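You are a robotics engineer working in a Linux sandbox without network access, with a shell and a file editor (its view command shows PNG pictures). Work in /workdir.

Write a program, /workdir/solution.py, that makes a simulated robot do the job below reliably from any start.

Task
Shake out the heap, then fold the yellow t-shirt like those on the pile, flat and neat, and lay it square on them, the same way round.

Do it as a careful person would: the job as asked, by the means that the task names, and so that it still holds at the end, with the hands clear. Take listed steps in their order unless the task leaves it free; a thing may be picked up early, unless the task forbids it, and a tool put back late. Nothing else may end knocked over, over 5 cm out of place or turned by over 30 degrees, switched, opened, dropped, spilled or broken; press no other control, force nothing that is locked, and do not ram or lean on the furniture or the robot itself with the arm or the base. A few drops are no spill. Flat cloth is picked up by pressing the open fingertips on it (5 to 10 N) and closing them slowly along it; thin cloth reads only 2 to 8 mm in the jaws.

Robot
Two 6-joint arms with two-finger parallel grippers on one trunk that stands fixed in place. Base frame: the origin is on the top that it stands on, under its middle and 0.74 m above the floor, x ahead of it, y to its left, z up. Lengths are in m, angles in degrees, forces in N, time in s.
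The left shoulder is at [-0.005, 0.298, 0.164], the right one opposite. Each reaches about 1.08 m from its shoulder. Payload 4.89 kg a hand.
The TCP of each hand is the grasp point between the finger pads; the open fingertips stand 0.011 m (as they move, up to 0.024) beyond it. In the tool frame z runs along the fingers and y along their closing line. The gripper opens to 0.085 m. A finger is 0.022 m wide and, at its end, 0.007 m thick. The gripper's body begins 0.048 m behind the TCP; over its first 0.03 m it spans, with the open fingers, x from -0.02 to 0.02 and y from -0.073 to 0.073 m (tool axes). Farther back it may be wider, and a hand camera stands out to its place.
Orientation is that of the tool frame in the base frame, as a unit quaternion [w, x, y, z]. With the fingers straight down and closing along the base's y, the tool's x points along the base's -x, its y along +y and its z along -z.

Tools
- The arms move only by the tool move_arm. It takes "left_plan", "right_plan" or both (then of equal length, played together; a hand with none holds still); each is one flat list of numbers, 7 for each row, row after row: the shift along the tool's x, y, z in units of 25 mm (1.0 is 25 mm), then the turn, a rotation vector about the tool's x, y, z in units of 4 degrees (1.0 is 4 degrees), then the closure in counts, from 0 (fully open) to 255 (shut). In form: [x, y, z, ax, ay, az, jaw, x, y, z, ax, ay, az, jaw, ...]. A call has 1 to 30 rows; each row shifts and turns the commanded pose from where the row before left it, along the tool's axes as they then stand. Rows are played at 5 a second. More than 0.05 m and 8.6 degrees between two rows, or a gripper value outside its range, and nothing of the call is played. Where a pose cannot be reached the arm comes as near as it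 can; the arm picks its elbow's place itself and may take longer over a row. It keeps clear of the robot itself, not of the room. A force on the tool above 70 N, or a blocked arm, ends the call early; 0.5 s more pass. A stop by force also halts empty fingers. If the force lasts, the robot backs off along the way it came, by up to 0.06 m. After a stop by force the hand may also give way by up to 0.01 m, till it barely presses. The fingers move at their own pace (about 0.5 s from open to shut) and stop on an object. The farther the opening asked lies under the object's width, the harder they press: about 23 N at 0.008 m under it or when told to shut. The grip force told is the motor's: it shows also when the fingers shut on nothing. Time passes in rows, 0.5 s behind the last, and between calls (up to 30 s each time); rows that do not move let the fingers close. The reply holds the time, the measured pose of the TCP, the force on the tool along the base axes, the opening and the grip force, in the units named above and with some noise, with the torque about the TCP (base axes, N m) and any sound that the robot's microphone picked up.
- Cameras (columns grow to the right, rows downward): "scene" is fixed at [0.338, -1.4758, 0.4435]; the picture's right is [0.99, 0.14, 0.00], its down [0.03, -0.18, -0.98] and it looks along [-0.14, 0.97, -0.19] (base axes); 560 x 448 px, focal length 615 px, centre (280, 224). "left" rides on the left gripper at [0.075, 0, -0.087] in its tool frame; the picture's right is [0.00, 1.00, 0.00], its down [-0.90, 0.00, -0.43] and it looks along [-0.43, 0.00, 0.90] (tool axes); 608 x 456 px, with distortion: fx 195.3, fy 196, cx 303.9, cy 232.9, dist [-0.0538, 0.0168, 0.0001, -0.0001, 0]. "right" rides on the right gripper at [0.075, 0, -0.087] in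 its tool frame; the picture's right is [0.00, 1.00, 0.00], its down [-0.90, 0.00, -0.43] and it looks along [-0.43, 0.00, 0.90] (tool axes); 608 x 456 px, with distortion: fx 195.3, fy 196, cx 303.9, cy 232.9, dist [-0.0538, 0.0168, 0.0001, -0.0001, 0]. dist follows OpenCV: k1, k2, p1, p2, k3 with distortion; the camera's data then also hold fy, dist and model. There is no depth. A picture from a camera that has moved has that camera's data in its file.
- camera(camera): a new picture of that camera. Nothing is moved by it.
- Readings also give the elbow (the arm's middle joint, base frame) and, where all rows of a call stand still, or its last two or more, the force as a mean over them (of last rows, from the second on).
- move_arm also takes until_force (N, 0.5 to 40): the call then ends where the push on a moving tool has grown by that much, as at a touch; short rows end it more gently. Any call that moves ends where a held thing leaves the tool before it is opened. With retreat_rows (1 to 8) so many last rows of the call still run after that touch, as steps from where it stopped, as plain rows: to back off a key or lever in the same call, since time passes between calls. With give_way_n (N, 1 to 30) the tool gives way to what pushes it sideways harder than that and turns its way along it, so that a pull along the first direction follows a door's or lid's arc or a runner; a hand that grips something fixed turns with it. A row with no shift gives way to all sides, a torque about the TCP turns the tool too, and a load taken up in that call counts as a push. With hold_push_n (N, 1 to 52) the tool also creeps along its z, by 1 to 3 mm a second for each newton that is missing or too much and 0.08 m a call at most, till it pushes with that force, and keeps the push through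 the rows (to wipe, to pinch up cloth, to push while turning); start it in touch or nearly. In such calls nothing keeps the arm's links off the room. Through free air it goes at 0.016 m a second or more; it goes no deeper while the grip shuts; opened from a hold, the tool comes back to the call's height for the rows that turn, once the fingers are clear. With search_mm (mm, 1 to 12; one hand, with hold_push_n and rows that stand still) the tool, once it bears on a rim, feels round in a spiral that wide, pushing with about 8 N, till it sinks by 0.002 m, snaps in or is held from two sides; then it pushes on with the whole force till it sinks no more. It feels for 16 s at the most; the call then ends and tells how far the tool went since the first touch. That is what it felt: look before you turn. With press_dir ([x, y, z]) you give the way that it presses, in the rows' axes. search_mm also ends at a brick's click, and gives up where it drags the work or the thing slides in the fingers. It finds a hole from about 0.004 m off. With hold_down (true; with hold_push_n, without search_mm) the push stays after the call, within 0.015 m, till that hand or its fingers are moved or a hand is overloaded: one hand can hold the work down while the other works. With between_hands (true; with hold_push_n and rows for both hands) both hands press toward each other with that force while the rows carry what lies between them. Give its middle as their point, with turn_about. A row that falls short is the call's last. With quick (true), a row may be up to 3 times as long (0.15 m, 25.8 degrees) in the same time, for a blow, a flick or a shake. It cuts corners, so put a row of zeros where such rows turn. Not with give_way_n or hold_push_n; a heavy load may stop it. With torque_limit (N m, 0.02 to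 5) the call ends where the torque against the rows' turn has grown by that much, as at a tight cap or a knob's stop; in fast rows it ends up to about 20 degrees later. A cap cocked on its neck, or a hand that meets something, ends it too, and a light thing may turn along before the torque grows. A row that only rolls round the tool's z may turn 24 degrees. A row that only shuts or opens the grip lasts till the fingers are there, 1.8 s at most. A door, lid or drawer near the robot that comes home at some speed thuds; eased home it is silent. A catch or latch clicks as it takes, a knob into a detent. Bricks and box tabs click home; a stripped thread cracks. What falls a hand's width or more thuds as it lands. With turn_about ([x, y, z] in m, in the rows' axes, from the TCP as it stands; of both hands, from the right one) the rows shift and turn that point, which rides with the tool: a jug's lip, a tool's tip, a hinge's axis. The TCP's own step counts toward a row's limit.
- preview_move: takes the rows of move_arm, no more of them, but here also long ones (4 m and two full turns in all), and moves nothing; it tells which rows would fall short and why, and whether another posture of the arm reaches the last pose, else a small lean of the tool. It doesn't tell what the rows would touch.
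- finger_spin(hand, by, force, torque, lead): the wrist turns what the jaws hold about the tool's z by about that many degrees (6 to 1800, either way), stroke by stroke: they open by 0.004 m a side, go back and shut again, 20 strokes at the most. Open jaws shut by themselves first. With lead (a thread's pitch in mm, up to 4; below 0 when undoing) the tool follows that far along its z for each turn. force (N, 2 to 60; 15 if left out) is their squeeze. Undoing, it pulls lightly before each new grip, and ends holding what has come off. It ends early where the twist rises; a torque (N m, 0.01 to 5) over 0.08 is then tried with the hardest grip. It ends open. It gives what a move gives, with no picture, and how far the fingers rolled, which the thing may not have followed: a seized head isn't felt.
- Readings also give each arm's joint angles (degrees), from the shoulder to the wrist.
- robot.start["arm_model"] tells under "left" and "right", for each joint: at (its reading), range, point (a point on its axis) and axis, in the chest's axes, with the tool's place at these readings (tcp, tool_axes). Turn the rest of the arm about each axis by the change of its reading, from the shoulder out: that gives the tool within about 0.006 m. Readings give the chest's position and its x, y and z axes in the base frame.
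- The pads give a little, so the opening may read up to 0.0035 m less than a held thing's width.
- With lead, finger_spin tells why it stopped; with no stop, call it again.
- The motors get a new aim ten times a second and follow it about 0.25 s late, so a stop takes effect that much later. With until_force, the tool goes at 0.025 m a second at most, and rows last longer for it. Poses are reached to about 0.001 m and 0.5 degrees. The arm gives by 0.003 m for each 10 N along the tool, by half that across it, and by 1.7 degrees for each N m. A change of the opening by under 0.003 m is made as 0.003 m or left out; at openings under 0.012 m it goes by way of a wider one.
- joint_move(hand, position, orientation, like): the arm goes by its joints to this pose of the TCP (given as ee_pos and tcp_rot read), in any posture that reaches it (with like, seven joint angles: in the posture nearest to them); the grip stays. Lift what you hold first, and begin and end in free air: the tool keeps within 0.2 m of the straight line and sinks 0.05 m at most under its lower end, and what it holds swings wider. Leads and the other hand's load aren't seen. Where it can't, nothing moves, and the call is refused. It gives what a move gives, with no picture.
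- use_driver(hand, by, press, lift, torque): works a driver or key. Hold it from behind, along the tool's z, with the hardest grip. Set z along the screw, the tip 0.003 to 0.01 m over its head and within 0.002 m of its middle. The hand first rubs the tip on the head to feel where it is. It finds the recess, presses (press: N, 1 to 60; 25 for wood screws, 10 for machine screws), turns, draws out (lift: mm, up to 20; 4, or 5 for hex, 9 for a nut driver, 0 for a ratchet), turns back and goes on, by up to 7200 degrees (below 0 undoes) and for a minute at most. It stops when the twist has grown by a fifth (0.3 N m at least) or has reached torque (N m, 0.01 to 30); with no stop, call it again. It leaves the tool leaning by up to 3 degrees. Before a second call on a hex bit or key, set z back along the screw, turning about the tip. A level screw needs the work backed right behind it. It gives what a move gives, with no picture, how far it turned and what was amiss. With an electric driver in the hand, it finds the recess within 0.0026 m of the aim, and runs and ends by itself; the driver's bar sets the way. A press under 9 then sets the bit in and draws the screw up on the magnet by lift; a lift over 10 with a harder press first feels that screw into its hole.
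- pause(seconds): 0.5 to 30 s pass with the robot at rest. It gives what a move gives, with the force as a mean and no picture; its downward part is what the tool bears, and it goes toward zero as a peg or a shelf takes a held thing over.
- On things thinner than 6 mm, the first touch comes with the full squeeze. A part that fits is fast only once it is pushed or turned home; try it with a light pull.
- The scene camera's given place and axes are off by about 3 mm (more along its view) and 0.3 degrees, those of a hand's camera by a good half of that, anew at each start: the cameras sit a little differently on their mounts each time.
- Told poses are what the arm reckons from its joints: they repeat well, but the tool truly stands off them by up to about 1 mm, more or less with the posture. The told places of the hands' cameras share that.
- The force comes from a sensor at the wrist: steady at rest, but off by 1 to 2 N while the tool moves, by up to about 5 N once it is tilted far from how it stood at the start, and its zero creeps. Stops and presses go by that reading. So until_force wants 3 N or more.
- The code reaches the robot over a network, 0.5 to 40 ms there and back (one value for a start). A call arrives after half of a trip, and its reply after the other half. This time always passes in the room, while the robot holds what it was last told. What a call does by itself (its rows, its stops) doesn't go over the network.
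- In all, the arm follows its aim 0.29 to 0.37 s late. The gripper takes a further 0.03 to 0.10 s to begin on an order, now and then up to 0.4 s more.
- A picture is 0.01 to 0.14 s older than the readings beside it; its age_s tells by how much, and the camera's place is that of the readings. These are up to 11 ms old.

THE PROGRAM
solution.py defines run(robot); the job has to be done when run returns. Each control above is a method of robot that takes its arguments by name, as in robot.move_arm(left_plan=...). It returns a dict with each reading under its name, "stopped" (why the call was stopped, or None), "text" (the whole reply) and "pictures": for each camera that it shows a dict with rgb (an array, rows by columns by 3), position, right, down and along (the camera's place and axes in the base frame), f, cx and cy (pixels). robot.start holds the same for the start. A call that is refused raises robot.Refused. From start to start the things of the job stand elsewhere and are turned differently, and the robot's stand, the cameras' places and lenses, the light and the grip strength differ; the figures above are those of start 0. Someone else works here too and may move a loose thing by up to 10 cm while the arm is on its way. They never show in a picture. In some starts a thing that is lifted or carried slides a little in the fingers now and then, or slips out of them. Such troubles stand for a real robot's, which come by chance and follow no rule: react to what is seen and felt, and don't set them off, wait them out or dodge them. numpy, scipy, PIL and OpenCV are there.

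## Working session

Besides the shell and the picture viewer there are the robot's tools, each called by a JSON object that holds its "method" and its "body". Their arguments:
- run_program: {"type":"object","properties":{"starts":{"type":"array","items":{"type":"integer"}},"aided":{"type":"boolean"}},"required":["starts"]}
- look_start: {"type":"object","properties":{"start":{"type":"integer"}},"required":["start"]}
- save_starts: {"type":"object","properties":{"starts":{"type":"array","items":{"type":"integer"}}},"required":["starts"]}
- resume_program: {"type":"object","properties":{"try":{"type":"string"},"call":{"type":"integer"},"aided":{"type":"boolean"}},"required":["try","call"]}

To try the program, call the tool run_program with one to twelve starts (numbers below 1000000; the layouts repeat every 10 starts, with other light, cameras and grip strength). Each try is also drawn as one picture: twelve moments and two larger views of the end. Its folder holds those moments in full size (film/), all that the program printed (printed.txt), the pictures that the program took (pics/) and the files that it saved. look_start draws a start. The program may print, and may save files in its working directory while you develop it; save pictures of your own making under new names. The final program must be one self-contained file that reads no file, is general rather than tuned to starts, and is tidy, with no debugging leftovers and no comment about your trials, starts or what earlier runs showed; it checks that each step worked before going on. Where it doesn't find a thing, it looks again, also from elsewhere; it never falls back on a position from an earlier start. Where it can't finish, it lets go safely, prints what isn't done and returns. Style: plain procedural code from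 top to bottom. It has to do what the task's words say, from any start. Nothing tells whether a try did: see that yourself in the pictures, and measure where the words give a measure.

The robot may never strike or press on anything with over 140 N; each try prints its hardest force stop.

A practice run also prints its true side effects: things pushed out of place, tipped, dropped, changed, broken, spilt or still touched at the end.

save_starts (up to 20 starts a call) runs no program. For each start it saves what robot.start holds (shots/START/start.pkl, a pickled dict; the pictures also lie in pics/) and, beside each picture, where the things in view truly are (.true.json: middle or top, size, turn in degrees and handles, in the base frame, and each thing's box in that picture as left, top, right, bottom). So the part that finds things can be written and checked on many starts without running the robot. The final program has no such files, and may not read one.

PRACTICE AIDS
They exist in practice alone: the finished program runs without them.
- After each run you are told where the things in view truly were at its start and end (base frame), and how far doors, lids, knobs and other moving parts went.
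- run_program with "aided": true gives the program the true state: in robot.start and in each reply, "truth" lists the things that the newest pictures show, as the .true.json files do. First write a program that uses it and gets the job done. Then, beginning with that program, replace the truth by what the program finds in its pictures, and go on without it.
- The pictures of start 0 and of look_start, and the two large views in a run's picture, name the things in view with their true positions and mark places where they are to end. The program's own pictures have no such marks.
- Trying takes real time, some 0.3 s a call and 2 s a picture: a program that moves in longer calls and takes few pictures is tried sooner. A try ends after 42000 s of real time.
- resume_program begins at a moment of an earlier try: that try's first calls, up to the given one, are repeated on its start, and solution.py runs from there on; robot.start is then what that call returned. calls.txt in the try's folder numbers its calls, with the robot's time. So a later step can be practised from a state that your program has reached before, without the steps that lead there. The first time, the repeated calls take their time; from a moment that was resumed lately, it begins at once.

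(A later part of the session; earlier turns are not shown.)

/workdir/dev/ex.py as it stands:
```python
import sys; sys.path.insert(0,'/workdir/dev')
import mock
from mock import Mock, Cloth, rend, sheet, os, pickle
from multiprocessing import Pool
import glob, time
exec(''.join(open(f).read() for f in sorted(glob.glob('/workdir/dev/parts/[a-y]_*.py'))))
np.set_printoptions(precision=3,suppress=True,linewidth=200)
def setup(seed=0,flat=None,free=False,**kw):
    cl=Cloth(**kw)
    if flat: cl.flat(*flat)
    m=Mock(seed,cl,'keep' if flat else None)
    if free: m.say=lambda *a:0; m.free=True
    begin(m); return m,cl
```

```bash
cd /workdir/dev; cat parts/d_see.py; cat parts/c_move.py
```

```text
# ---------------------------------------------------------------- seeing

def project(picture, points):
    ray = points - picture["position"]
    depth = np.maximum(ray @ picture["along"], 1e-3)
    x, y = ray @ picture["right"] / depth, ray @ picture["down"] / depth
    square = np.minimum(x * x + y * y, 6)
    bend = 1 + picture["dist"][0] * square + picture["dist"][1] * square ** 2
    return ((x * bend * picture["f"] + picture["cx"]).astype(np.float32),
            (y * bend * picture["fy"] + picture["cy"]).astype(np.float32))


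def morph(mask, operation, radius):
    kernel = cv2.getStructuringElement(cv2.MORPH_ELLIPSE, (2 * round(radius / CELL) + 1,) * 2)
    return cv2.morphologyEx(mask.astype(np.uint8), operation, kernel) > 0


def cells(points):
    return (points - GRID[0, 0]) / CELL


def signed_distance(mask):
    """For each cell, how far it lies outside of the mask (m); negative inside."""
    outside = cv2.distanceTransform((~mask).astype(np.uint8), cv2.DIST_L2, 5)
    inside = cv2.distanceTransform(mask.astype(np.uint8), cv2.DIST_L2, 5)
    return CELL * np.where(mask, 0.5 - inside, outside - 0.5)


def sample(field, points):
    return ndimage.map_coordinates(field, cells(points).T, order=1, mode="nearest")


def filled(polygon):
    corners = np.round(16 * cells(polygon)[:, ::-1]).astype(np.int32)
    return cv2.fillPoly(np.zeros(GRID.shape[:2], np.uint8), [corners], 1, shift=4) > 0


def top_view(picture, height):
    """The picture laid on the table's grid at this height, sorted into colours."""
    column, row = project(picture, np.dstack([GRID, np.full(GRID.shape[:2], height)]))
    rows, columns = picture["rgb"].shape[:2]
    seen = (column > 1) & (column < columns - 2) & (row > 1) & (row < rows - 2)
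    rgb = cv2.remap(picture["rgb"], column, row, cv2.INTER_LINEAR).astype(np.float32)
    rgb = cv2.GaussianBlur(rgb, (0, 0), 0.6) + 4
    table = seen & (rgb.max(2) < 1.35 * rgb.min(2)) & (rgb.sum(2) > 150)
    if table.sum() < 100:
        raise Trouble("the camera does not see the table")
    red, green, blue = np.moveaxis(rgb / np.median(rgb[table], 0), 2, 0)
    warm = seen & (red > 1.6 * blue) & (red > 0.3)
    red_band = morph(warm & (green < 0.58 * red), cv2.MORPH_OPEN, 0.004)
    blue_band = seen & (blue > 1.22 * red) & (green < 1.38 * red) & (blue > 0.4) & (signed_distance(red_band) < 0.07)
    blue_band = morph(blue_band, cv2.MORPH_OPEN, 0.004)
    stripes = morph(red_band | blue_band, cv2.MORPH_CLOSE, 0.026)
    cloth = ndimage.binary_fill_holes(morph(warm | stripes, cv2.MORPH_CLOSE, 0.006))
    return {"cloth": morph(cloth, cv2.MORPH_OPEN, 0.004), "red": red_band, "blue": blue_band, "seen": seen,
            "dark": morph(red + green + blue < 1.15, cv2.MORPH_DILATE, 0.004),
            "eye": np.array(picture["position"]), "height": height}


def patches(view, without=False):
    """The separate pieces of cloth in a view, the largest first."""
    labels, count = ndimage.label(morph(view["cloth"] & ~np.bool_(without), cv2.MORPH_OPEN, 0.004))
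    found = []
    for label in range(1, count + 1):
        mask = labels == label
        if mask.sum() * CELL ** 2 < 0.006:
            continue
        contour = max(cv2.findContours(mask.astype(np.uint8), cv2.RETR_EXTERNAL, cv2.CHAIN_APPROX_NONE)[0], key=len)
        found.append({"points": GRID[mask], "outline": GRID[contour[::4, 0, 1], contour[::4, 0, 0]],
                      "distance": signed_distance(mask), "red": GRID[mask & view["red"]], "blue": GRID[mask & view["blue"]],
                      "centre": GRID[mask].mean(0), "area": mask.sum() * CELL ** 2,
                      "whole": view["seen"][morph(mask, cv2.MORPH_DILATE, 0.004)].all()})
    return sorted(found, key=lambda patch: -patch["area"])


def measure(patch, rough):
    """A patch as a box that is headed roughly this way: where its ends are, its size and how ragged it is."""
    points, direction, middle = patch["points"], rough, patch["centre"]
    for _ in range(3):
        along, across = (points - middle) @ heading(direction), (points - middle) @ heading(direction + 90)
        stations = np.linspace(along.min() + 0.025, along.max() - 0.04, 14)
        slices = [across[np.abs(along - station) < 0.004] for station in stations]
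        low, high = np.array([s.min(initial=1) for s in slices]), np.array([s.max(initial=-1) for s in slices])
        slope, offset = stats.theilslopes((low + high) / 2, stations)[:2]
        middle = middle + offset * heading(direction + 90)
        direction += np.degrees(np.arctan(slope))
    width = np.median(high - low) + CELL / 2
    back = np.median([along[np.abs(across - lane * width) < 0.004].min(initial=0) for lane in (-0.3, -0.15, 0, 0.15, 0.3)])
    front = np.mean([along[across * side > 0].max(initial=0) for side in (1, -1)])
    return {"heading": direction, "back": middle + back * heading(direction), "length": front - back, "width": width,
            "centre": middle + (back + front) / 2 * heading(direction),
            "ragged": max(np.abs(across).max() - width / 2, back - along.min()),
            "fill": patch["area"] / (width * (front - back))}


def corners(box):
    along, across = heading(box["heading"]) * box["length"] / 2, heading(box["heading"] + 90) * box["width"] / 2
    return box["centre"] + np.array([along + across, along - across, -along - across, across - along])


def print_pose(band, rough):
    """The middle of a print's red band, and the heading square to the band that is nearest to this one."""
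    axis = bearing(np.linalg.eigh(np.cov(band.T))[1][:, 0])
    return band.mean(0), nearest_way(axis, rough)


def whole_bands(view, box):
    """The red bands in a view that show at about the size of the one on this box."""
    labels, count = ndimage.label(morph(view["red"], cv2.MORPH_CLOSE, 0.004))
    bands = [GRID[labels == label] for label in range(1, count + 1)]
    return [band for band in bands if 0.6 < len(band) / len(box["band"]) < 1.5]


def moved_with_print(box, band, rough):
    """Where a box lies, headed roughly this way, if its red band now lies here."""
    old_middle, old_axis = print_pose(box["band"], box["heading"])
    middle, axis = print_pose(band, rough)
    turn = np.array([heading(axis - old_axis), heading(axis - old_axis + 90)])
    return dict(box, band=band, heading=wrap(box["heading"] + axis - old_axis),
                centre=middle + (box["centre"] - old_middle) @ turn, back=middle + (box["back"] - old_middle) @ turn)


def as_packet(patch):
    """A folded shirt's box, headed toward its collar, or None if the patch is no folded shirt."""
    if len(patch["red"]) * CELL ** 2 < 0.0012:
        return None
    red = patch["red"].mean(0)
    rough = bearing(red - patch["blue"].mean(0) if len(patch["blue"]) > 50 else patch["centre"] - red)
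    box = dict(measure(patch, wrap(print_pose(patch["red"], rough)[1])), band=patch["red"])
    squarish = 0.9 < box["length"] / box["width"] < 1.7
    return box if patch["whole"] and squarish and box["fill"] > 0.85 and box["ragged"] < 0.03 else None


def pile_shadow(view):
    """The cells of a view that the pile covers."""
    foot = corners(state["pile"])
    eye = view["eye"]
    top = eye[:2] + (foot - eye[:2]) * (eye[2] - view["height"]) / (eye[2] - PILE_TOP)
    hull = cv2.convexHull(np.vstack([foot, top]).astype(np.float32))[:, 0]
    return morph(filled(hull), cv2.MORPH_DILATE, 0.012)


def place(pose, points):
    """Where points of the pattern lie for a pose (x, y, collar's heading, then perhaps a fold line)."""
    points = np.array(points, float)
    if len(pose) > 3:
        normal = heading(pose[3])
        points = points - 2 * np.maximum(points @ normal - pose[4], 0)[..., None] * normal
    return pose[:2] + points @ np.array([heading(pose[2] - 90), -heading(pose[2])])


def misfit(pose, patch):
    """Distances from the patch's outline to the pattern's, and of the pattern's beyond the patch."""
    points = (patch["outline"] - pose[:2]) @ np.array([heading(pose[2] - 90), -heading(pose[2])]).T
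    distance = sample(state["pattern"], points + PATTERN_ORIGIN)
    if len(pose) > 3:
        normal = heading(pose[3])
        beyond = points @ normal - pose[4]
        mirrored = sample(state["pattern"], points - 2 * beyond[:, None] * normal + PATTERN_ORIGIN)
        distance = np.maximum(np.minimum(distance, mirrored), beyond)
    return np.concatenate([distance + CELL / 2, np.maximum(sample(patch["distance"], place(pose, state["rim"])), 0)])


def settle(pose, gaps):
    """The nearest pose at which these gaps are least, and their root mean square there."""
    scale = np.array([0.01, 0.01, 3, 3, 0.01])[:len(pose)]
    shift = optimize.least_squares(lambda s: gaps(pose + (s - 50) * scale), np.full(len(pose), 50.0),
                                   diff_step=1e-3, loss="soft_l1", f_scale=0.004, max_nfev=25).x
    pose = pose + (shift - 50) * scale
    return pose, np.sqrt(np.mean(gaps(pose) ** 2))


def refine(pose, patch):
    return settle(pose, lambda guess: misfit(guess, patch))


def recognise(patch, folds):
    """Fit the pattern to a patch, starting from each of these fold lines; an empty one stands for none."""
    fits = []
    for fold in folds:
        guesses = []
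        for direction in range(0, 360, 15):
            pose = np.array([0, 0, direction, *fold], float)
            pose[:2] = patch["centre"] - place(pose, state["rim"]).mean(0)
            guesses.append(pose)
        guesses.sort(key=lambda guess: np.abs(misfit(guess, patch)).sum())
        fits += [refine(guess, patch) for guess in guesses[:3]]
    return min(fits, key=lambda fit: fit[1])


def fit_body(pose, patch, least=-1.0):
    """Fit the pattern by its hem, sides and neck alone, from this far across on; the sleeves may be curled."""
    rim = state["rim"]
    body = rim[((rim[:, 1] > ARMPIT[1] + 0.04) | (np.abs(rim[:, 0]) < NECK[0] + 0.02)) & (rim[:, 0] > least)]
    return settle(pose, lambda guess: sample(patch["distance"], place(guess, body)))


def find_hem(patch):
    """The pattern's pose if an end of the patch is the straight hem with its two square corners, else None."""
    rim = state["rim"][state["rim"][:, 1] > HEM[1] - 0.065]

    def gaps(pose):
        return sample(patch["distance"], place(pose, rim))

    guesses = []
    for direction in range(0, 360, 4):
        along, across = patch["outline"] @ heading(direction), patch["outline"] @ heading(direction + 90)
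        end = across[along < along.min() + 0.04]
        top = (along.min() + HEM[1]) * heading(direction) + (end.min() + end.max()) / 2 * heading(direction + 90)
        guesses.append(np.append(top, direction))
    fits = [settle(guess, gaps) for guess in sorted(guesses, key=lambda guess: np.abs(gaps(guess)).sum())[:4]]
    pose, error = min(fits, key=lambda fit: fit[1])
    return pose if error < 0.0048 else None


def tip_near(patch, point, outward):
    """The point of the outline near this one that stands out farthest."""
    offsets = patch["outline"] - point
    return patch["outline"][np.argmax(offsets @ outward - 8 * dot(offsets, offsets))]


def draw_pattern():
    half = np.array([(0.0, 0.016), (0.03, 0.012), NECK, SHOULDER, SLEEVE, CUFF, ARMPIT, HEM])
    polygon = np.vstack([half, half[:0:-1] * [-1, 1]])
    state["pattern"] = signed_distance(filled(polygon + PATTERN_ORIGIN))
    state["rim"] = np.vstack([np.linspace(a, b, int(np.linalg.norm(b - a) / 0.015) + 1, endpoint=False)
                              for a, b in zip(polygon, np.roll(polygon, -1, 0))])


# ---------------------------------------------------------------- moving

def take_readings(reply):
    state["reply"] = reply
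    for hand, name in enumerate(HANDS):
        w, x, y, z = reply[name + "_tcp_rot"]
        turn = Rotation.from_quat([x, y, z, w]).as_matrix()
        yaw, roll, lean = Rotation.from_matrix(turn @ FINGERS_DOWN).as_euler("ZYX", degrees=True)
        pose = state["poses"][hand]
        pose[:3] = np.array(reply[name + "_ee_pos"]) + turn[:, 2] * finger_reach(pose[6])
        joints = reply[name + "_joint angles"]
        twist = SIDE[hand] * (joints[6] - joints[0])
        pose[3:6] = twist + wrap(yaw - twist), lean, roll


def play(rows, hands, **options):
    """One call of move_arm through these poses."""
    limit = 3 if options.get("quick") else 1
    plans = {}
    for hand in hands:
        place, turn = tool_frame(state["poses"][hand])
        numbers = []
        for goal, goal_turn, gap in zip(*tool_frame(rows[:, hand]), rows[:, hand, 6]):
            shift = turn.T @ (goal - place)
            spin = Rotation.from_matrix(turn.T @ goal_turn).as_rotvec(degrees=True)
            shift *= min(1, 0.0498 * limit / (np.linalg.norm(shift) + 1e-9))
            spin *= min(1, 8.55 * limit / (np.linalg.norm(spin) + 1e-9))
            numbers += [*(shift / 0.025).tolist(), *(spin / 4).tolist(), int(round(255 * (1 - gap / 0.085)))]
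            place, turn = place + turn @ shift, turn @ Rotation.from_rotvec(spin, degrees=True).as_matrix()
        plans[HANDS[hand] + "_plan"] = numbers
        state["poses"][hand, 6] = rows[-1, hand, 6]
    take_readings(state["robot"].move_arm(**plans, **options))
    return state["reply"]["stopped"]


def leaves_room(room, enough):
    """Whether a way with this clearance has enough, or at least about as much as the arms have now."""
    return room >= min(enough, clearances(state["poses"]).min() - 0.005)


def follow(keys, step=0.047, hands=(0, 1), **options):
    """Move through the key poses, at most one step (m) a row.  Tells whether a touch ended it."""
    hands, rows, last = list(hands), [], state["poses"]
    for key, length in zip(keys, np.broadcast_to(step, len(keys))):
        places, turns = tool_frame(last + (key - last) * np.linspace(0, 1, 9)[:, None, None])
        way = np.linalg.norm(np.diff(places, axis=0), axis=-1)[:, hands].max()
        cosine = ((turns[1:] * turns[:-1]).sum((-1, -2))[:, hands].min() - 1) / 2
        turn = np.degrees(np.arccos(min(cosine, 1))) / (16 if options.get("quick") else 8.3)
        count = max(1, int(np.ceil(8 * max(way / length, turn))))
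        for i in range(1, count + 1):
            rows.append(last + (key - last) * i / count)
            rows[-1][:, 6] = key[:, 6]
        last = key
    check(leaves_room(clearances(np.array(rows)).min(), 0.005), "the way of the arms is not clear")
    for part in np.array_split(np.array(rows), (len(rows) + 29) // 30):
        stopped = play(part, hands, **options)
        for hand in (0, 1):
            if state["holding"][hand] and part[-1, hand, 6] == 0 and not has_cloth(hand):
                raise Trouble("the shirt slipped out of the %s hand" % HANDS[hand])
        if stopped and "until_force" in options:
            return True
        if stopped:
            raise Trouble(stopped)
    if np.abs(state["poses"] - keys[-1])[hands, :3].max() > 0.04:
        raise Trouble("a hand did not get to its place")
    return False


def has_cloth(hand):
    return 0.0008 < state["reply"][HANDS[hand] + "_opening"] < 0.03


def travel(goal):
    """Go to a pair of poses through free air, round the other arm if need be."""
    start = state["poses"].copy()
    freedom = [[FIXED] * 2] + [[CARRY if held else FREE for held in state["holding"]]] * 2 + [[FIXED] * 2]
    best = None
    for detour in ((), (0,), (1,), (0, 1)):
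        keys = start + (goal - start) * np.array([0, 0.3, 0.7, 1])[:, None, None]
        keys[1:, :, 6] = goal[:, 6]
        for hand in (0, 1):
            if not state["holding"][hand]:
                keys[1:3, hand, 2] = np.maximum(keys[1:3, hand, 2], 0.14)
                if hand in detour:
                    keys[1:3, hand, :3] = (keys[1:3, hand, :3] + parked(hand)[:3]) / 2
        result = plan(keys, freedom)
        if best is None or result[1] > best[1]:
            best = result
        if best[1] > 0.028:
            break
    if not leaves_room(best[1], 0.012):
        raise OutOfReach("there is no clear way for the arms")
    follow(best[0][1:], step=0.07, quick=True)


def pinch(key, hands, thick=False):
    """Press the open fingertips on the cloth at this pose and shut them along it, wider if they take none."""
    key, empty = key.copy(), list(hands)
    key[hands, 2] += 0.011 * np.abs(np.sin(np.radians(key[hands, 5]))) - PRESS
    for _ in range(3):
        above, shut = key.copy(), key.copy()
        above[empty, 2] += 0.035 if thick else 0.012
        shut[empty, 6] = 0
        if thick:
            follow([above], hands=empty)
            follow([key - [0, 0, 0.004, 0, 0, 0, 0]], hands=empty, until_force=5)
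            shut[empty, :6] = state["poses"][empty, :6]
            play(np.linspace(state["poses"], shut, 4)[[0, 0, 0, 1, 2, 3]], empty, hold_push_n=7)
        else:
            follow([above, key], step=(0.047, 0.007), hands=empty)
            state["poses"][empty] = key[empty]  # Rows go on from the pose asked for, not from where the table stopped it.
            play(np.linspace(key, shut, 4)[1:], empty)
            state["poses"][empty] = shut[empty]
        for hand in empty:
            state["holding"][hand] = has_cloth(hand)
        empty = [hand for hand in empty if not has_cloth(hand)]
        if not empty:
            return
        follow([state["poses"] + [0, 0, 0.015, 0, 0, 0, 0]], hands=empty)
        key[empty, 2] -= 0.001
        key[empty, 6] = np.minimum(key[empty, 6] + 0.02, 0.08)
    raise Trouble("the fingers took no cloth")


def let_go(hands, onward=None):
    """Open a little and draw the fingers away, first a short way onward to stroke the edge flat."""
    opened = state["poses"].copy()
    opened[hands, 6] = [0.016 + state["reply"][HANDS[hand] + "_opening"] for hand in hands]
    back = -tool_frame(opened)[1][hands, :, 2]
    away = opened.copy()
    away[hands, :3] += 0.03 * back if onward is None else np.append(STROKE * heading(onward), 0.002)
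    clear = away.copy()
    clear[hands, :3] += 0.01 * back + 0.05 * UP
    for hand in hands:
        state["holding"][hand] = False
    freedom = [[allowed if hand in hands else FIXED for hand in (0, 1)] for allowed in (FIXED, SET_DOWN, CARRY)]
    follow(plan([opened, away, clear], freedom)[0], step=(0.02, 0.015, 0.04), hands=hands)


def cleared(keys):
    """These key poses, with the hands that hold the shirt turned as far as the arms need to stay clear."""
    freedom = [[allowed if held else FIXED for held in state["holding"]]
               for allowed in [FIXED] + [CARRY] * (len(keys) - 1) + [SET_DOWN]]
    return plan([state["poses"], *keys], freedom)[0][1:]


def lift_and_shake(keys):
    low = keys[-1].copy()
    low[state["holding"], 2] -= 0.07
    follow(cleared([*keys, keys[-1], low, keys[-1], low, keys[-1]]), step=0.08, quick=True)


def spacing(poses):
    return np.linalg.norm(poses[..., 0, :3] - poses[..., 1, :3], axis=-1)


def spaced(keys, width):
    """These key poses with the fingertips of the two hands this far apart."""
    keys = np.array(keys)
    middle = keys[:, :, :3].mean(1, keepdims=True)
    keys[:, :, :3] = middle + unit(keys[:, :, :3] - middle) * width / 2
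    return keys


def begin(robot):
    state.update(robot=robot, holding=[False, False], poses=np.zeros((2, 7)), spot=None, lays=[], face_up=False,
                 setbacks=0, stuck=0, corrections=0, spread=None, packet=None, undone="the pile was not found")
    state["poses"][:, 6] = [min(robot.start[name + "_opening"], 0.085) for name in HANDS]
    take_readings(robot.start)
```

```bash
cd /workdir/dev; cat v11.py v12.py v13.py replay.py; ls; ls ../runs | tail -40
```

```text
"""last picture of unaided tries in the true pile's frame: v11.py batch start:x,y,yaw ..."""
from lv import *
from v9 import frame
from replay import pic
ims=[]
for a in sys.argv[2:]:
    s,p=a.split(':'); x,y,yaw=map(float,p.split(','))
    f=sorted(glob.glob('/workdir/runs/%s_start%s/pics/*_right.png'%(sys.argv[1],s)))[-1]
    im,_=frame(pic(f),np.array([x,y]),yaw+90,0.05); cv2.putText(im,s,(3,12),0,0.45,(0,0,255)); ims.append(im)
sheet('/tmp/c.png',ims,4)
"""the last looks of unaided tries: flat, one side, strip, packet"""
from lv import *
from replay import pic
ims=[]
for run in sys.argv[1:]:
    P=[pic(f) for f in sorted(glob.glob('/workdir/runs/%s/pics/*.png'%run)) if '/000_' not in f]
    L=[p for p in P if p['position'][2]>0.47 and p['position'][0]>0.3][-4:]
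    for p in L:
        im=vis.topview(p,0.12,0.68,-0.4,0.2,z=0.008,res=0.0018,grid=False); cv2.putText(im,run[-2:],(3,12),0,0.45,(0,0,255)); ims.append(im)
sheet('/tmp/a.png',ims,4)
"""all looks of an unaided try"""
from lv import *
from replay import pic
run=sys.argv[1]; ims=[]
F=[f for f in sorted(glob.glob('/workdir/runs/%s/pics/*.png'%run)) if '/000_' not in f]
for f in F:
    p=pic(f)
    if p['position'][2]>0.47 and p['position'][0]>0.3:
        y=-0.42 if p['position'][1]<0.08 else -0.16
        im=vis.topview(p,0.1,0.7,y,y+0.64,z=0.008,res=0.003,grid=False)[:200,:213].copy(); cv2.putText(im,f[-13:-4].strip('/s'),(3,12),0,0.45,(0,0,255)); ims.append(im)
sheet('/tmp/a.png',ims,6)
"""replay.py run: the program on the pictures of a try, with ideal arms"""
import sys,glob,json,numpy as np,cv2,pickle,kin
from scipy.spatial.transform import Rotation as Rot
np.set_printoptions(precision=3,suppress=True,linewidth=220)
class Done(BaseException): pass
def pic(f):
    d=json.load(open(f[:-3]+'json')); d={k:(np.array(v) if isinstance(v,list) else v) for k,v in d.items()}; d['rgb']=cv2.imread(f)[:,:,::-1].copy(); return d
class Ideal:
    class Refused(Exception): pass
    def __init__(s,run,limit):
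        s.files=[f for f in sorted(glob.glob('/workdir/runs/%s/pics/*.png'%run)) if '/000_' not in f]; s.n=0; s.limit=limit
        s.q={h:kin.q0(h) for h in ('left','right')}; s.T={h:kin.fk(h,s.q[h])[:2] for h in s.q}; s.open={h:0.085 for h in s.q}; s.start=s.reply(); s.rows=[]
    def reply(s):
        r=dict(stopped=None,clock=0,text='')
        for h in s.q:
            x,y,z,w=Rot.from_matrix(s.T[h][1]).as_quat(); q=s.q[h]
            r.update({h+'_ee_pos':s.T[h][0],h+'_tcp_rot':[w,x,y,z],h+'_opening':s.open[h],h+'_joint angles':[q[0],q[1],0,*q[2:]]})
        return r
    def camera(s,camera):
        s.n+=1
        if not s.files: raise Done
        return dict(pictures={camera:pic(s.files.pop(0))})
    def move_arm(s,**k):
        s.n+=1
        if s.n>s.limit: raise Done
        for h in s.q:
            for i,row in enumerate(np.reshape(k.get(h+'_plan',[]),(-1,7))):
                p,R=s.T[h]; p=p+R@row[:3]*0.025; R=R@Rot.from_rotvec(row[3:6]*4,degrees=True).as_matrix(); s.T[h]=p,R
                s.q[h],e=kin.follow(h,p,R,s.q[h],n=4); s.open[h]=max(0.004,0.085*(1-row[6]/255))
                s.rows.append((s.n,h,i+1,p,R,s.q[h].copy(),e))
        return s.reply()
if __name__=='__main__':
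    g={}; exec(open("/workdir/solution.py").read(),g); m=Ideal(sys.argv[1],int(sys.argv[2]))
    play=g['play']
    def p2(rows,hands,**o):
        k=len(m.rows); r=play(rows,hands,**o)
        if m.n>=int(sys.argv[3]):
            for (n,h,i,p,R,q,e) in m.rows[k:]:
                if h!='left': continue
                L,lim=g['arm_links'](0,rows[i-1,0]); print(n,i,rows[i-1,0],'q',np.round(q),'knuckle',L[5,1],'fore',L[4,1],'sing %.2f'%(lim[3]/.3+.2),'room %.3f'%g['clearances'](rows[i-1]).min(),g['clearances'](rows[i-1]).argmin())
        return r
    g['play']=p2
    try: g['run'](m)
    except Done: pass
arm.py
base.py
build.sh
cloth.py
e1.py
e2.py
e3.py
ed1.py
ed2.py
ed3.py
ed4.py
ed5.py
ed6.py
ex.py
exp.py
f1.py
f2.py
f3.py
f4.py
f5.py
fit.npy
full.py
fuzz.py
g1.py
g2.py
g5.py
geo.py
geo2.py
geo3.py
geo4.py
jit.py
kin.py
l1.py
l2.py
l3.py
l4.py
l5.py
l6.py
lab.py
lib1.py
lv.py
mock.py
mock0.py
mont.py
p1.py
p2.py
p3.py
parts
parts_B
parts_C
parts_D
parts_E
parts_F
parts_F2
piles.npy
pr.py
rend.py
replay.py
seg.py
sheet1.py
smoke.py
smoke2.py
smoke3.py
stage.py
sub.py
t1.py
t10.py
t11.py
t12.py
t13.py
t14.py
t15.py
t16.py
t2.py
t20.py
t21.py
t22.py
t23.py
t24.py
t25.py
t26.py
t27.py
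t3.py
t30.py
t31.py
t32.py
t33.py
t34.py
t35.py
t36.py
t37.py
t38.py
t39.py
t4.py
t40.py
t41.py
t5.py
t6.py
t7.py
t8.py
t9.py
tidy_D.py
v10.py
v11.py
v12.py
v13.py
v2.py
v3.py
v4.py
v5.py
v6.py
v7.py
v8.py
v9.py
vis.py
z_a.py
z_dry.py
z_log.py
z_probe.py
015_start26
015_start27
015_start28
015_start29
016_start66
016_start67
016_start68
016_start69
016_start70
016_start71
016_start72
016_start73
016_start74
016_start75
016_start76
016_start77
017_start78
017_start79
017_start80
017_start81
017_start82
017_start83
017_start84
017_start85
017_start86
017_start87
017_start88
017_start89
018_start100
018_start84
018_start90
018_start91
018_start92
018_start93
018_start94
018_start95
018_start96
018_start97
018_start98
018_start99
```

View /tmp/c.png

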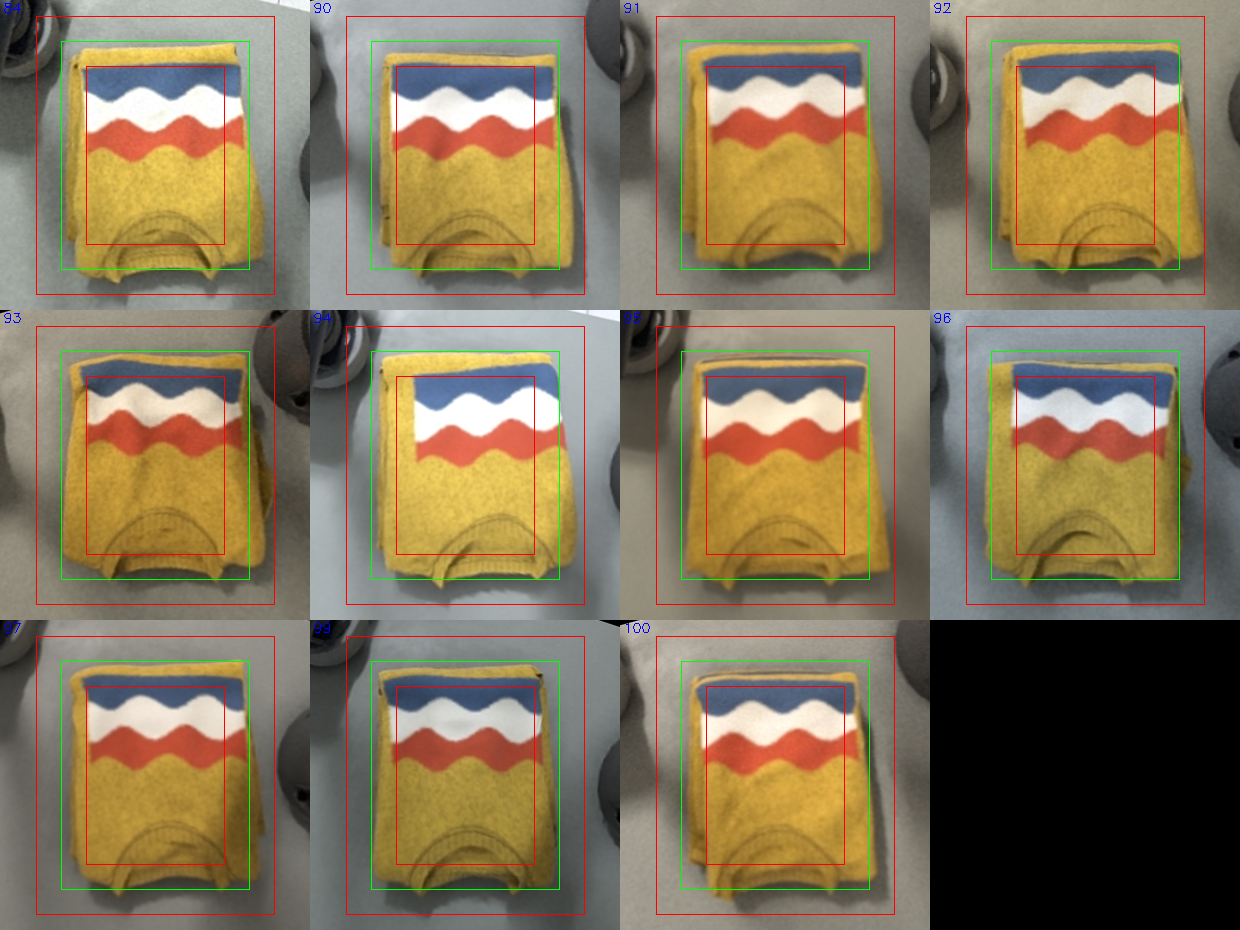

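```bash
cd /workdir/dev; cat v9.py lv.py z_a.py z_log.py build.sh; ls ../runs/018_start93 ../runs/018_start93/film; cat ../runs/018_start93/printed.txt | head -30
```

```text
"""packets on the pile in the pile's own frame, with the pile's true box"""
from lv import *
from ex import heading,project
ims=[]
def frame(pic,o,yaw,z,res=0.001,half=0.155):
    a=np.arange(-half,half,res); A,B=np.meshgrid(a,a,indexing='ij')
    P=o+A[...,None]*heading(yaw)+B[...,None]*heading(yaw+90)
    u,v=project(pic,np.dstack([P,np.full(A.shape,z)])); im=cv2.remap(pic['rgb'],u,v,cv2.INTER_CUBIC)
    c=int(half/res)
    for m,col in ((0,(0,255,0)),(0.025,(255,0,0)),(-0.025,(255,0,0))):
        cv2.rectangle(im,(c-int((0.0945+m)/res),c-int((0.1145+m)/res)),(c+int((0.0945+m)/res),c+int((0.1145+m)/res)),col,1)
    return im,(lambda p:(int(((p[:2]-o)@heading(yaw+90)+half)/res),int(((p[:2]-o)@heading(yaw)+half)/res)))
if __name__=='__main__':
  for run in sys.argv[1:]:
    fs=logs(run,'*'); ii=[k for k,f in enumerate(fs) if 'x-stack' in f]
    if not ii: continue
    pile=None; done=False
    for k,f in enumerate(fs):
        if '_look_' not in f and '_packet_on_pile_' not in f: continue
        d=load(f)
        for t in d['truth'] or []:
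            if t['name'].startswith('folded') and t['centre'][2]>0.02: pile=t
        if k<ii[0]: last=d
        elif not done:
            done=True
            if not ims:
                im,_=frame(last['pic'],np.array(pile['centre'][:2]),pile['yaw']+90,0.032); ims.append(im)
            im,px=frame(d['pic'],np.array(pile['centre'][:2]),pile['yaw']+90,0.05)
            for p in d['shirt']['corners']+[d['shirt']['neck']]: cv2.circle(im,px(np.array(p)),2,(255,0,255),-1)
            cv2.putText(im,run[-2:],(3,12),0,0.45,(0,0,255)); ims.append(im)
  sheet('/tmp/c.png',ims,4)
"""viewer of the practice logs"""
import vis,glob,pickle,cv2,numpy as np,sys,re
def load(f):
    d=pickle.load(open(f,'rb')); p=d['pic']; p['rgb']=cv2.imdecode(p['png'],1)[:,:,::-1].copy()
    for k in('position','right','down','along'): p[k]=np.array(p[k])
    d['n']=int(re.search(r'log_(\d+)',f).group(1)); d['f']=f
    d['shirt']=next((t for t in d['truth'] or [] if t['name']=='yellow t-shirt'),None); return d
def logs(run,pat='*'): return sorted(glob.glob('/workdir/runs/%s/log_*_%s.pkl'%(run,pat)))
def top(d,box=(0.08,0.7,-0.42,0.22),res=0.002,z=0.005,label='',marks=True):
    x0,x1,y0,y1=box; im=vis.topview(d['pic'],x0,x1,y0,y1,z=z,res=res,grid=False)[:round((x1-x0)/res),:round((y1-y0)/res)].copy()
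    t=d['shirt']
    if t and marks:
        for p,n in zip(t['own_corners']+[t['neck']],['H0','H1','S0','S1','N']):
            c=(int((p[1]-y0)/res),int((p[0]-x0)/res)); cv2.circle(im,c,2,(255,0,255),-1); cv2.putText(im,n,(c[0]+3,c[1]),0,0.35,(255,0,255))
    cv2.putText(im,label,(3,12),0,0.45,(0,0,255)); return im
def sheet(f,ims,n):
    h=max(i.shape[0] for i in ims); w=max(i.shape[1] for i in ims); ims=[np.pad(i,((0,h-i.shape[0]),(0,w-i.shape[1]),(0,0))) for i in ims]
    ims+=[np.zeros_like(ims[0])]*(-len(ims)%n); vis.save(f,np.concatenate([np.concatenate(ims[i:i+n],1) for i in range(0,len(ims),n)],0))
if __name__=='__main__':
    ims=[]
    for run in sys.argv[1:]:
        for f in logs(run,'look_*')[2:]:
            d=load(f)
            if d['pic']['position'][0]>0.3: ims.append(top(d,(0.08,0.7,-0.42,0.2) if d['pic']['position'][1]<0.08 else (0.08,0.7,-0.14,0.48),label='%s #%d'%(run[-2:],d['n'])))
    sheet('/tmp/a.png',ims,6)


# ================================================================ practice settings (not part of the program)
SPREAD_HOURS, FOLD_HOURS = 3.3, 4.6
def variant(number): return {}


# ================================================================ practice log (not part of the program)
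import os, pickle, time
np.set_printoptions(precision=3, suppress=True, linewidth=250)
G = globals(); LOG = dict(n=0, t0=time.time(), where=[], folded=False)
class TimeUp(BaseException): pass
def hours(): return (time.time() - LOG['t0']) / 3600
def say(*a): print('%6.1f %5.0f #%-3d' % (state['reply']['clock'], hours() * 3600, LOG['n']), *a, file=open('trace.txt', 'a'), flush=True)
class Logged:
    def __init__(s, robot): s.r, s.start, s.Refused = robot, robot.start, robot.Refused
    def camera(s, camera, tag=None):
        r = s.r.camera(camera=camera); LOG['n'] += 1; pic = dict(r['pictures'][camera]); tag = tag or (LOG['where'] or ['top'])[-1]
        pic['png'] = cv2.imencode('.png', pic.pop('rgb')[:, :, ::-1])[1]
        pickle.dump(dict(pic=pic, truth=r.get('truth'), clock=state['reply']['clock'], poses=state['poses'].copy(), reply={k: v for k, v in state['reply'].items() if k not in ('pictures', 'truth')}, where=list(LOG['where']), pile=state.get('pile')), open('log_%03d_%s_%s.pkl' % (LOG['n'], tag, camera), 'wb'))
        if tag in ('look', 'end', 'packet_on_pile'):
            for t in r.get('truth') or []: say('   truth', {k: v for k, v in t.items() if k != 'corners'})
        return r
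    def move_arm(s, **k):
        r = s.r.move_arm(**k); LOG['n'] += 1; state['reply'] = r; w = LOG['where'] or ['top']
        extra = [l for l in r['text'].split('\n') if not l.startswith(('clock', 'left_', 'right_', 'chest', 'head pan')) and 'joints allow' not in l]
        busy = any(state['holding']) or w[-1:] in (['pinch'], ['let_go'])
        if busy or extra: say('   ', '/'.join(w[-2:]), len(k.get('left_plan', k.get('right_plan'))) // 7, *['| %s %s F %s %.4f' % (h[0], r[h + '_ee_pos'], r[h + '_contact_force'], r[h + '_opening']) for h in HANDS if h + '_plan' in k], *extra)
        if busy:
            for c in ['scene'] * (w[-1] != 'pinch') + [h for h in HANDS if h + '_plan' in k and (w[-1] in ('stack', 'let_go', 'fold_over') or h == 'right')]: s.camera(c, 'x-' + w[-1])
        return r
def traced(name, before=None, after=None):
    f = G[name]
    def g(*a, **k):
        if before: before(*a)
        LOG['where'].append(name)
        try: r = f(*a, **k)
        except Trouble as e:
            say(name, 'TROUBLE', e); raise
        finally: LOG['where'].pop()
        if after: after(r, *a)
        return r
    G[name] = g
def cap(limit, name):
    def before(*a):
        if hours() > limit and not any(state['holding']): raise TimeUp(name)
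        say('>>', name, *[np.round(x * 1.0, 3).tolist() for x in a if isinstance(x, (int, np.bool_, np.ndarray))])
    return before
def rounded(box): return {k: np.round(v, 3).tolist() for k, v in box.items() if k != 'band'}
for name in ('look', 'pinch', 'let_go', 'still_there', 'lay_down', 'lift_and_shake', 'travel', 'take'): traced(name)
for name in ('draw_out', 'lay_between', 'lay_by_sleeves', 'lay_by_hem'): traced(name, cap(SPREAD_HOURS, name))
for name in ('fold_over', 'stack'): traced(name, cap(FOLD_HOURS, name))
traced('recognise', None, lambda r, p, f: say('   fit', r[0], '%.1f mm' % (r[1] * 1000), 'red', len(p['red']), 'area %.4f' % p['area']))
traced('find_pile', None, lambda r: say('   pile', rounded(state['pile'])))
traced('follow_pile', None, lambda r: say('   pile now', rounded(state['pile'])))
traced('packet_on_pile', None, lambda r, p: say('   on pile', r and (rounded(r[1]), 'together', rounded(measure(r[0], state['pile']['heading'])), r[2])))
traced('flat_pose', None, lambda r, s: say('   flat', r, 'area %.4f' % s['area'], len(state['lays'])))
traced('one_side_folded', None, lambda r, s: say('   one side', r))
traced('find_hem', None, lambda r, s: say('   hem', r))
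traced('neat_strip', None, lambda r, s: say('   strip', rounded(measure(s, state['spread'][2])), bool(r)))
traced('neat_packet', None, lambda r, s: as_packet(s) and say('   packet', rounded(as_packet(s)), bool(r)))
traced('far_ends', None, lambda r, s, o: say('   span %.3f' % np.linalg.norm(r[0] - o)))
job = run
def run(robot):
    here = os.getcwd(); number = int(here.split('start')[-1]) if 'start' in here else 0
    chosen = variant(number); G.update(chosen); print(chosen); logged = Logged(robot)
    try: job(logged)
    except TimeUp as e: print('TIME UP before', e)
    logged.camera('scene', 'end'); logged.camera('left', 'end'); say('end')
#!/bin/sh
# build.sh [settings]: the program, with the practice log if settings are named
cd /workdir/dev; cat parts/[a-f]_*.py > ../solution.py
[ -n "$1" ] && cat $1 z_log.py >> ../solution.py
wc -l ../solution.py
../runs/018_start93:
calls.txt
film
film.png
pics
printed.txt
solution.py

../runs/018_start93/film:
00_0s.png
01_20s.png
02_39s.png
03_67s.png
04_91s.png
05_110s.png
06_133s.png
07_159s.png
08_190s.png
09_242s.png
10_287s.png
11_338s.png
```

```bash
cd /workdir/dev; python v12.py 018_start90 018_start92 018_start93 018_start94 && cp /tmp/a.png /tmp/a1.png; python v12.py 018_start95 018_start96 018_start97 018_start99 && cp /tmp/a.png /tmp/a2.png
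```

```text
(no output)
```

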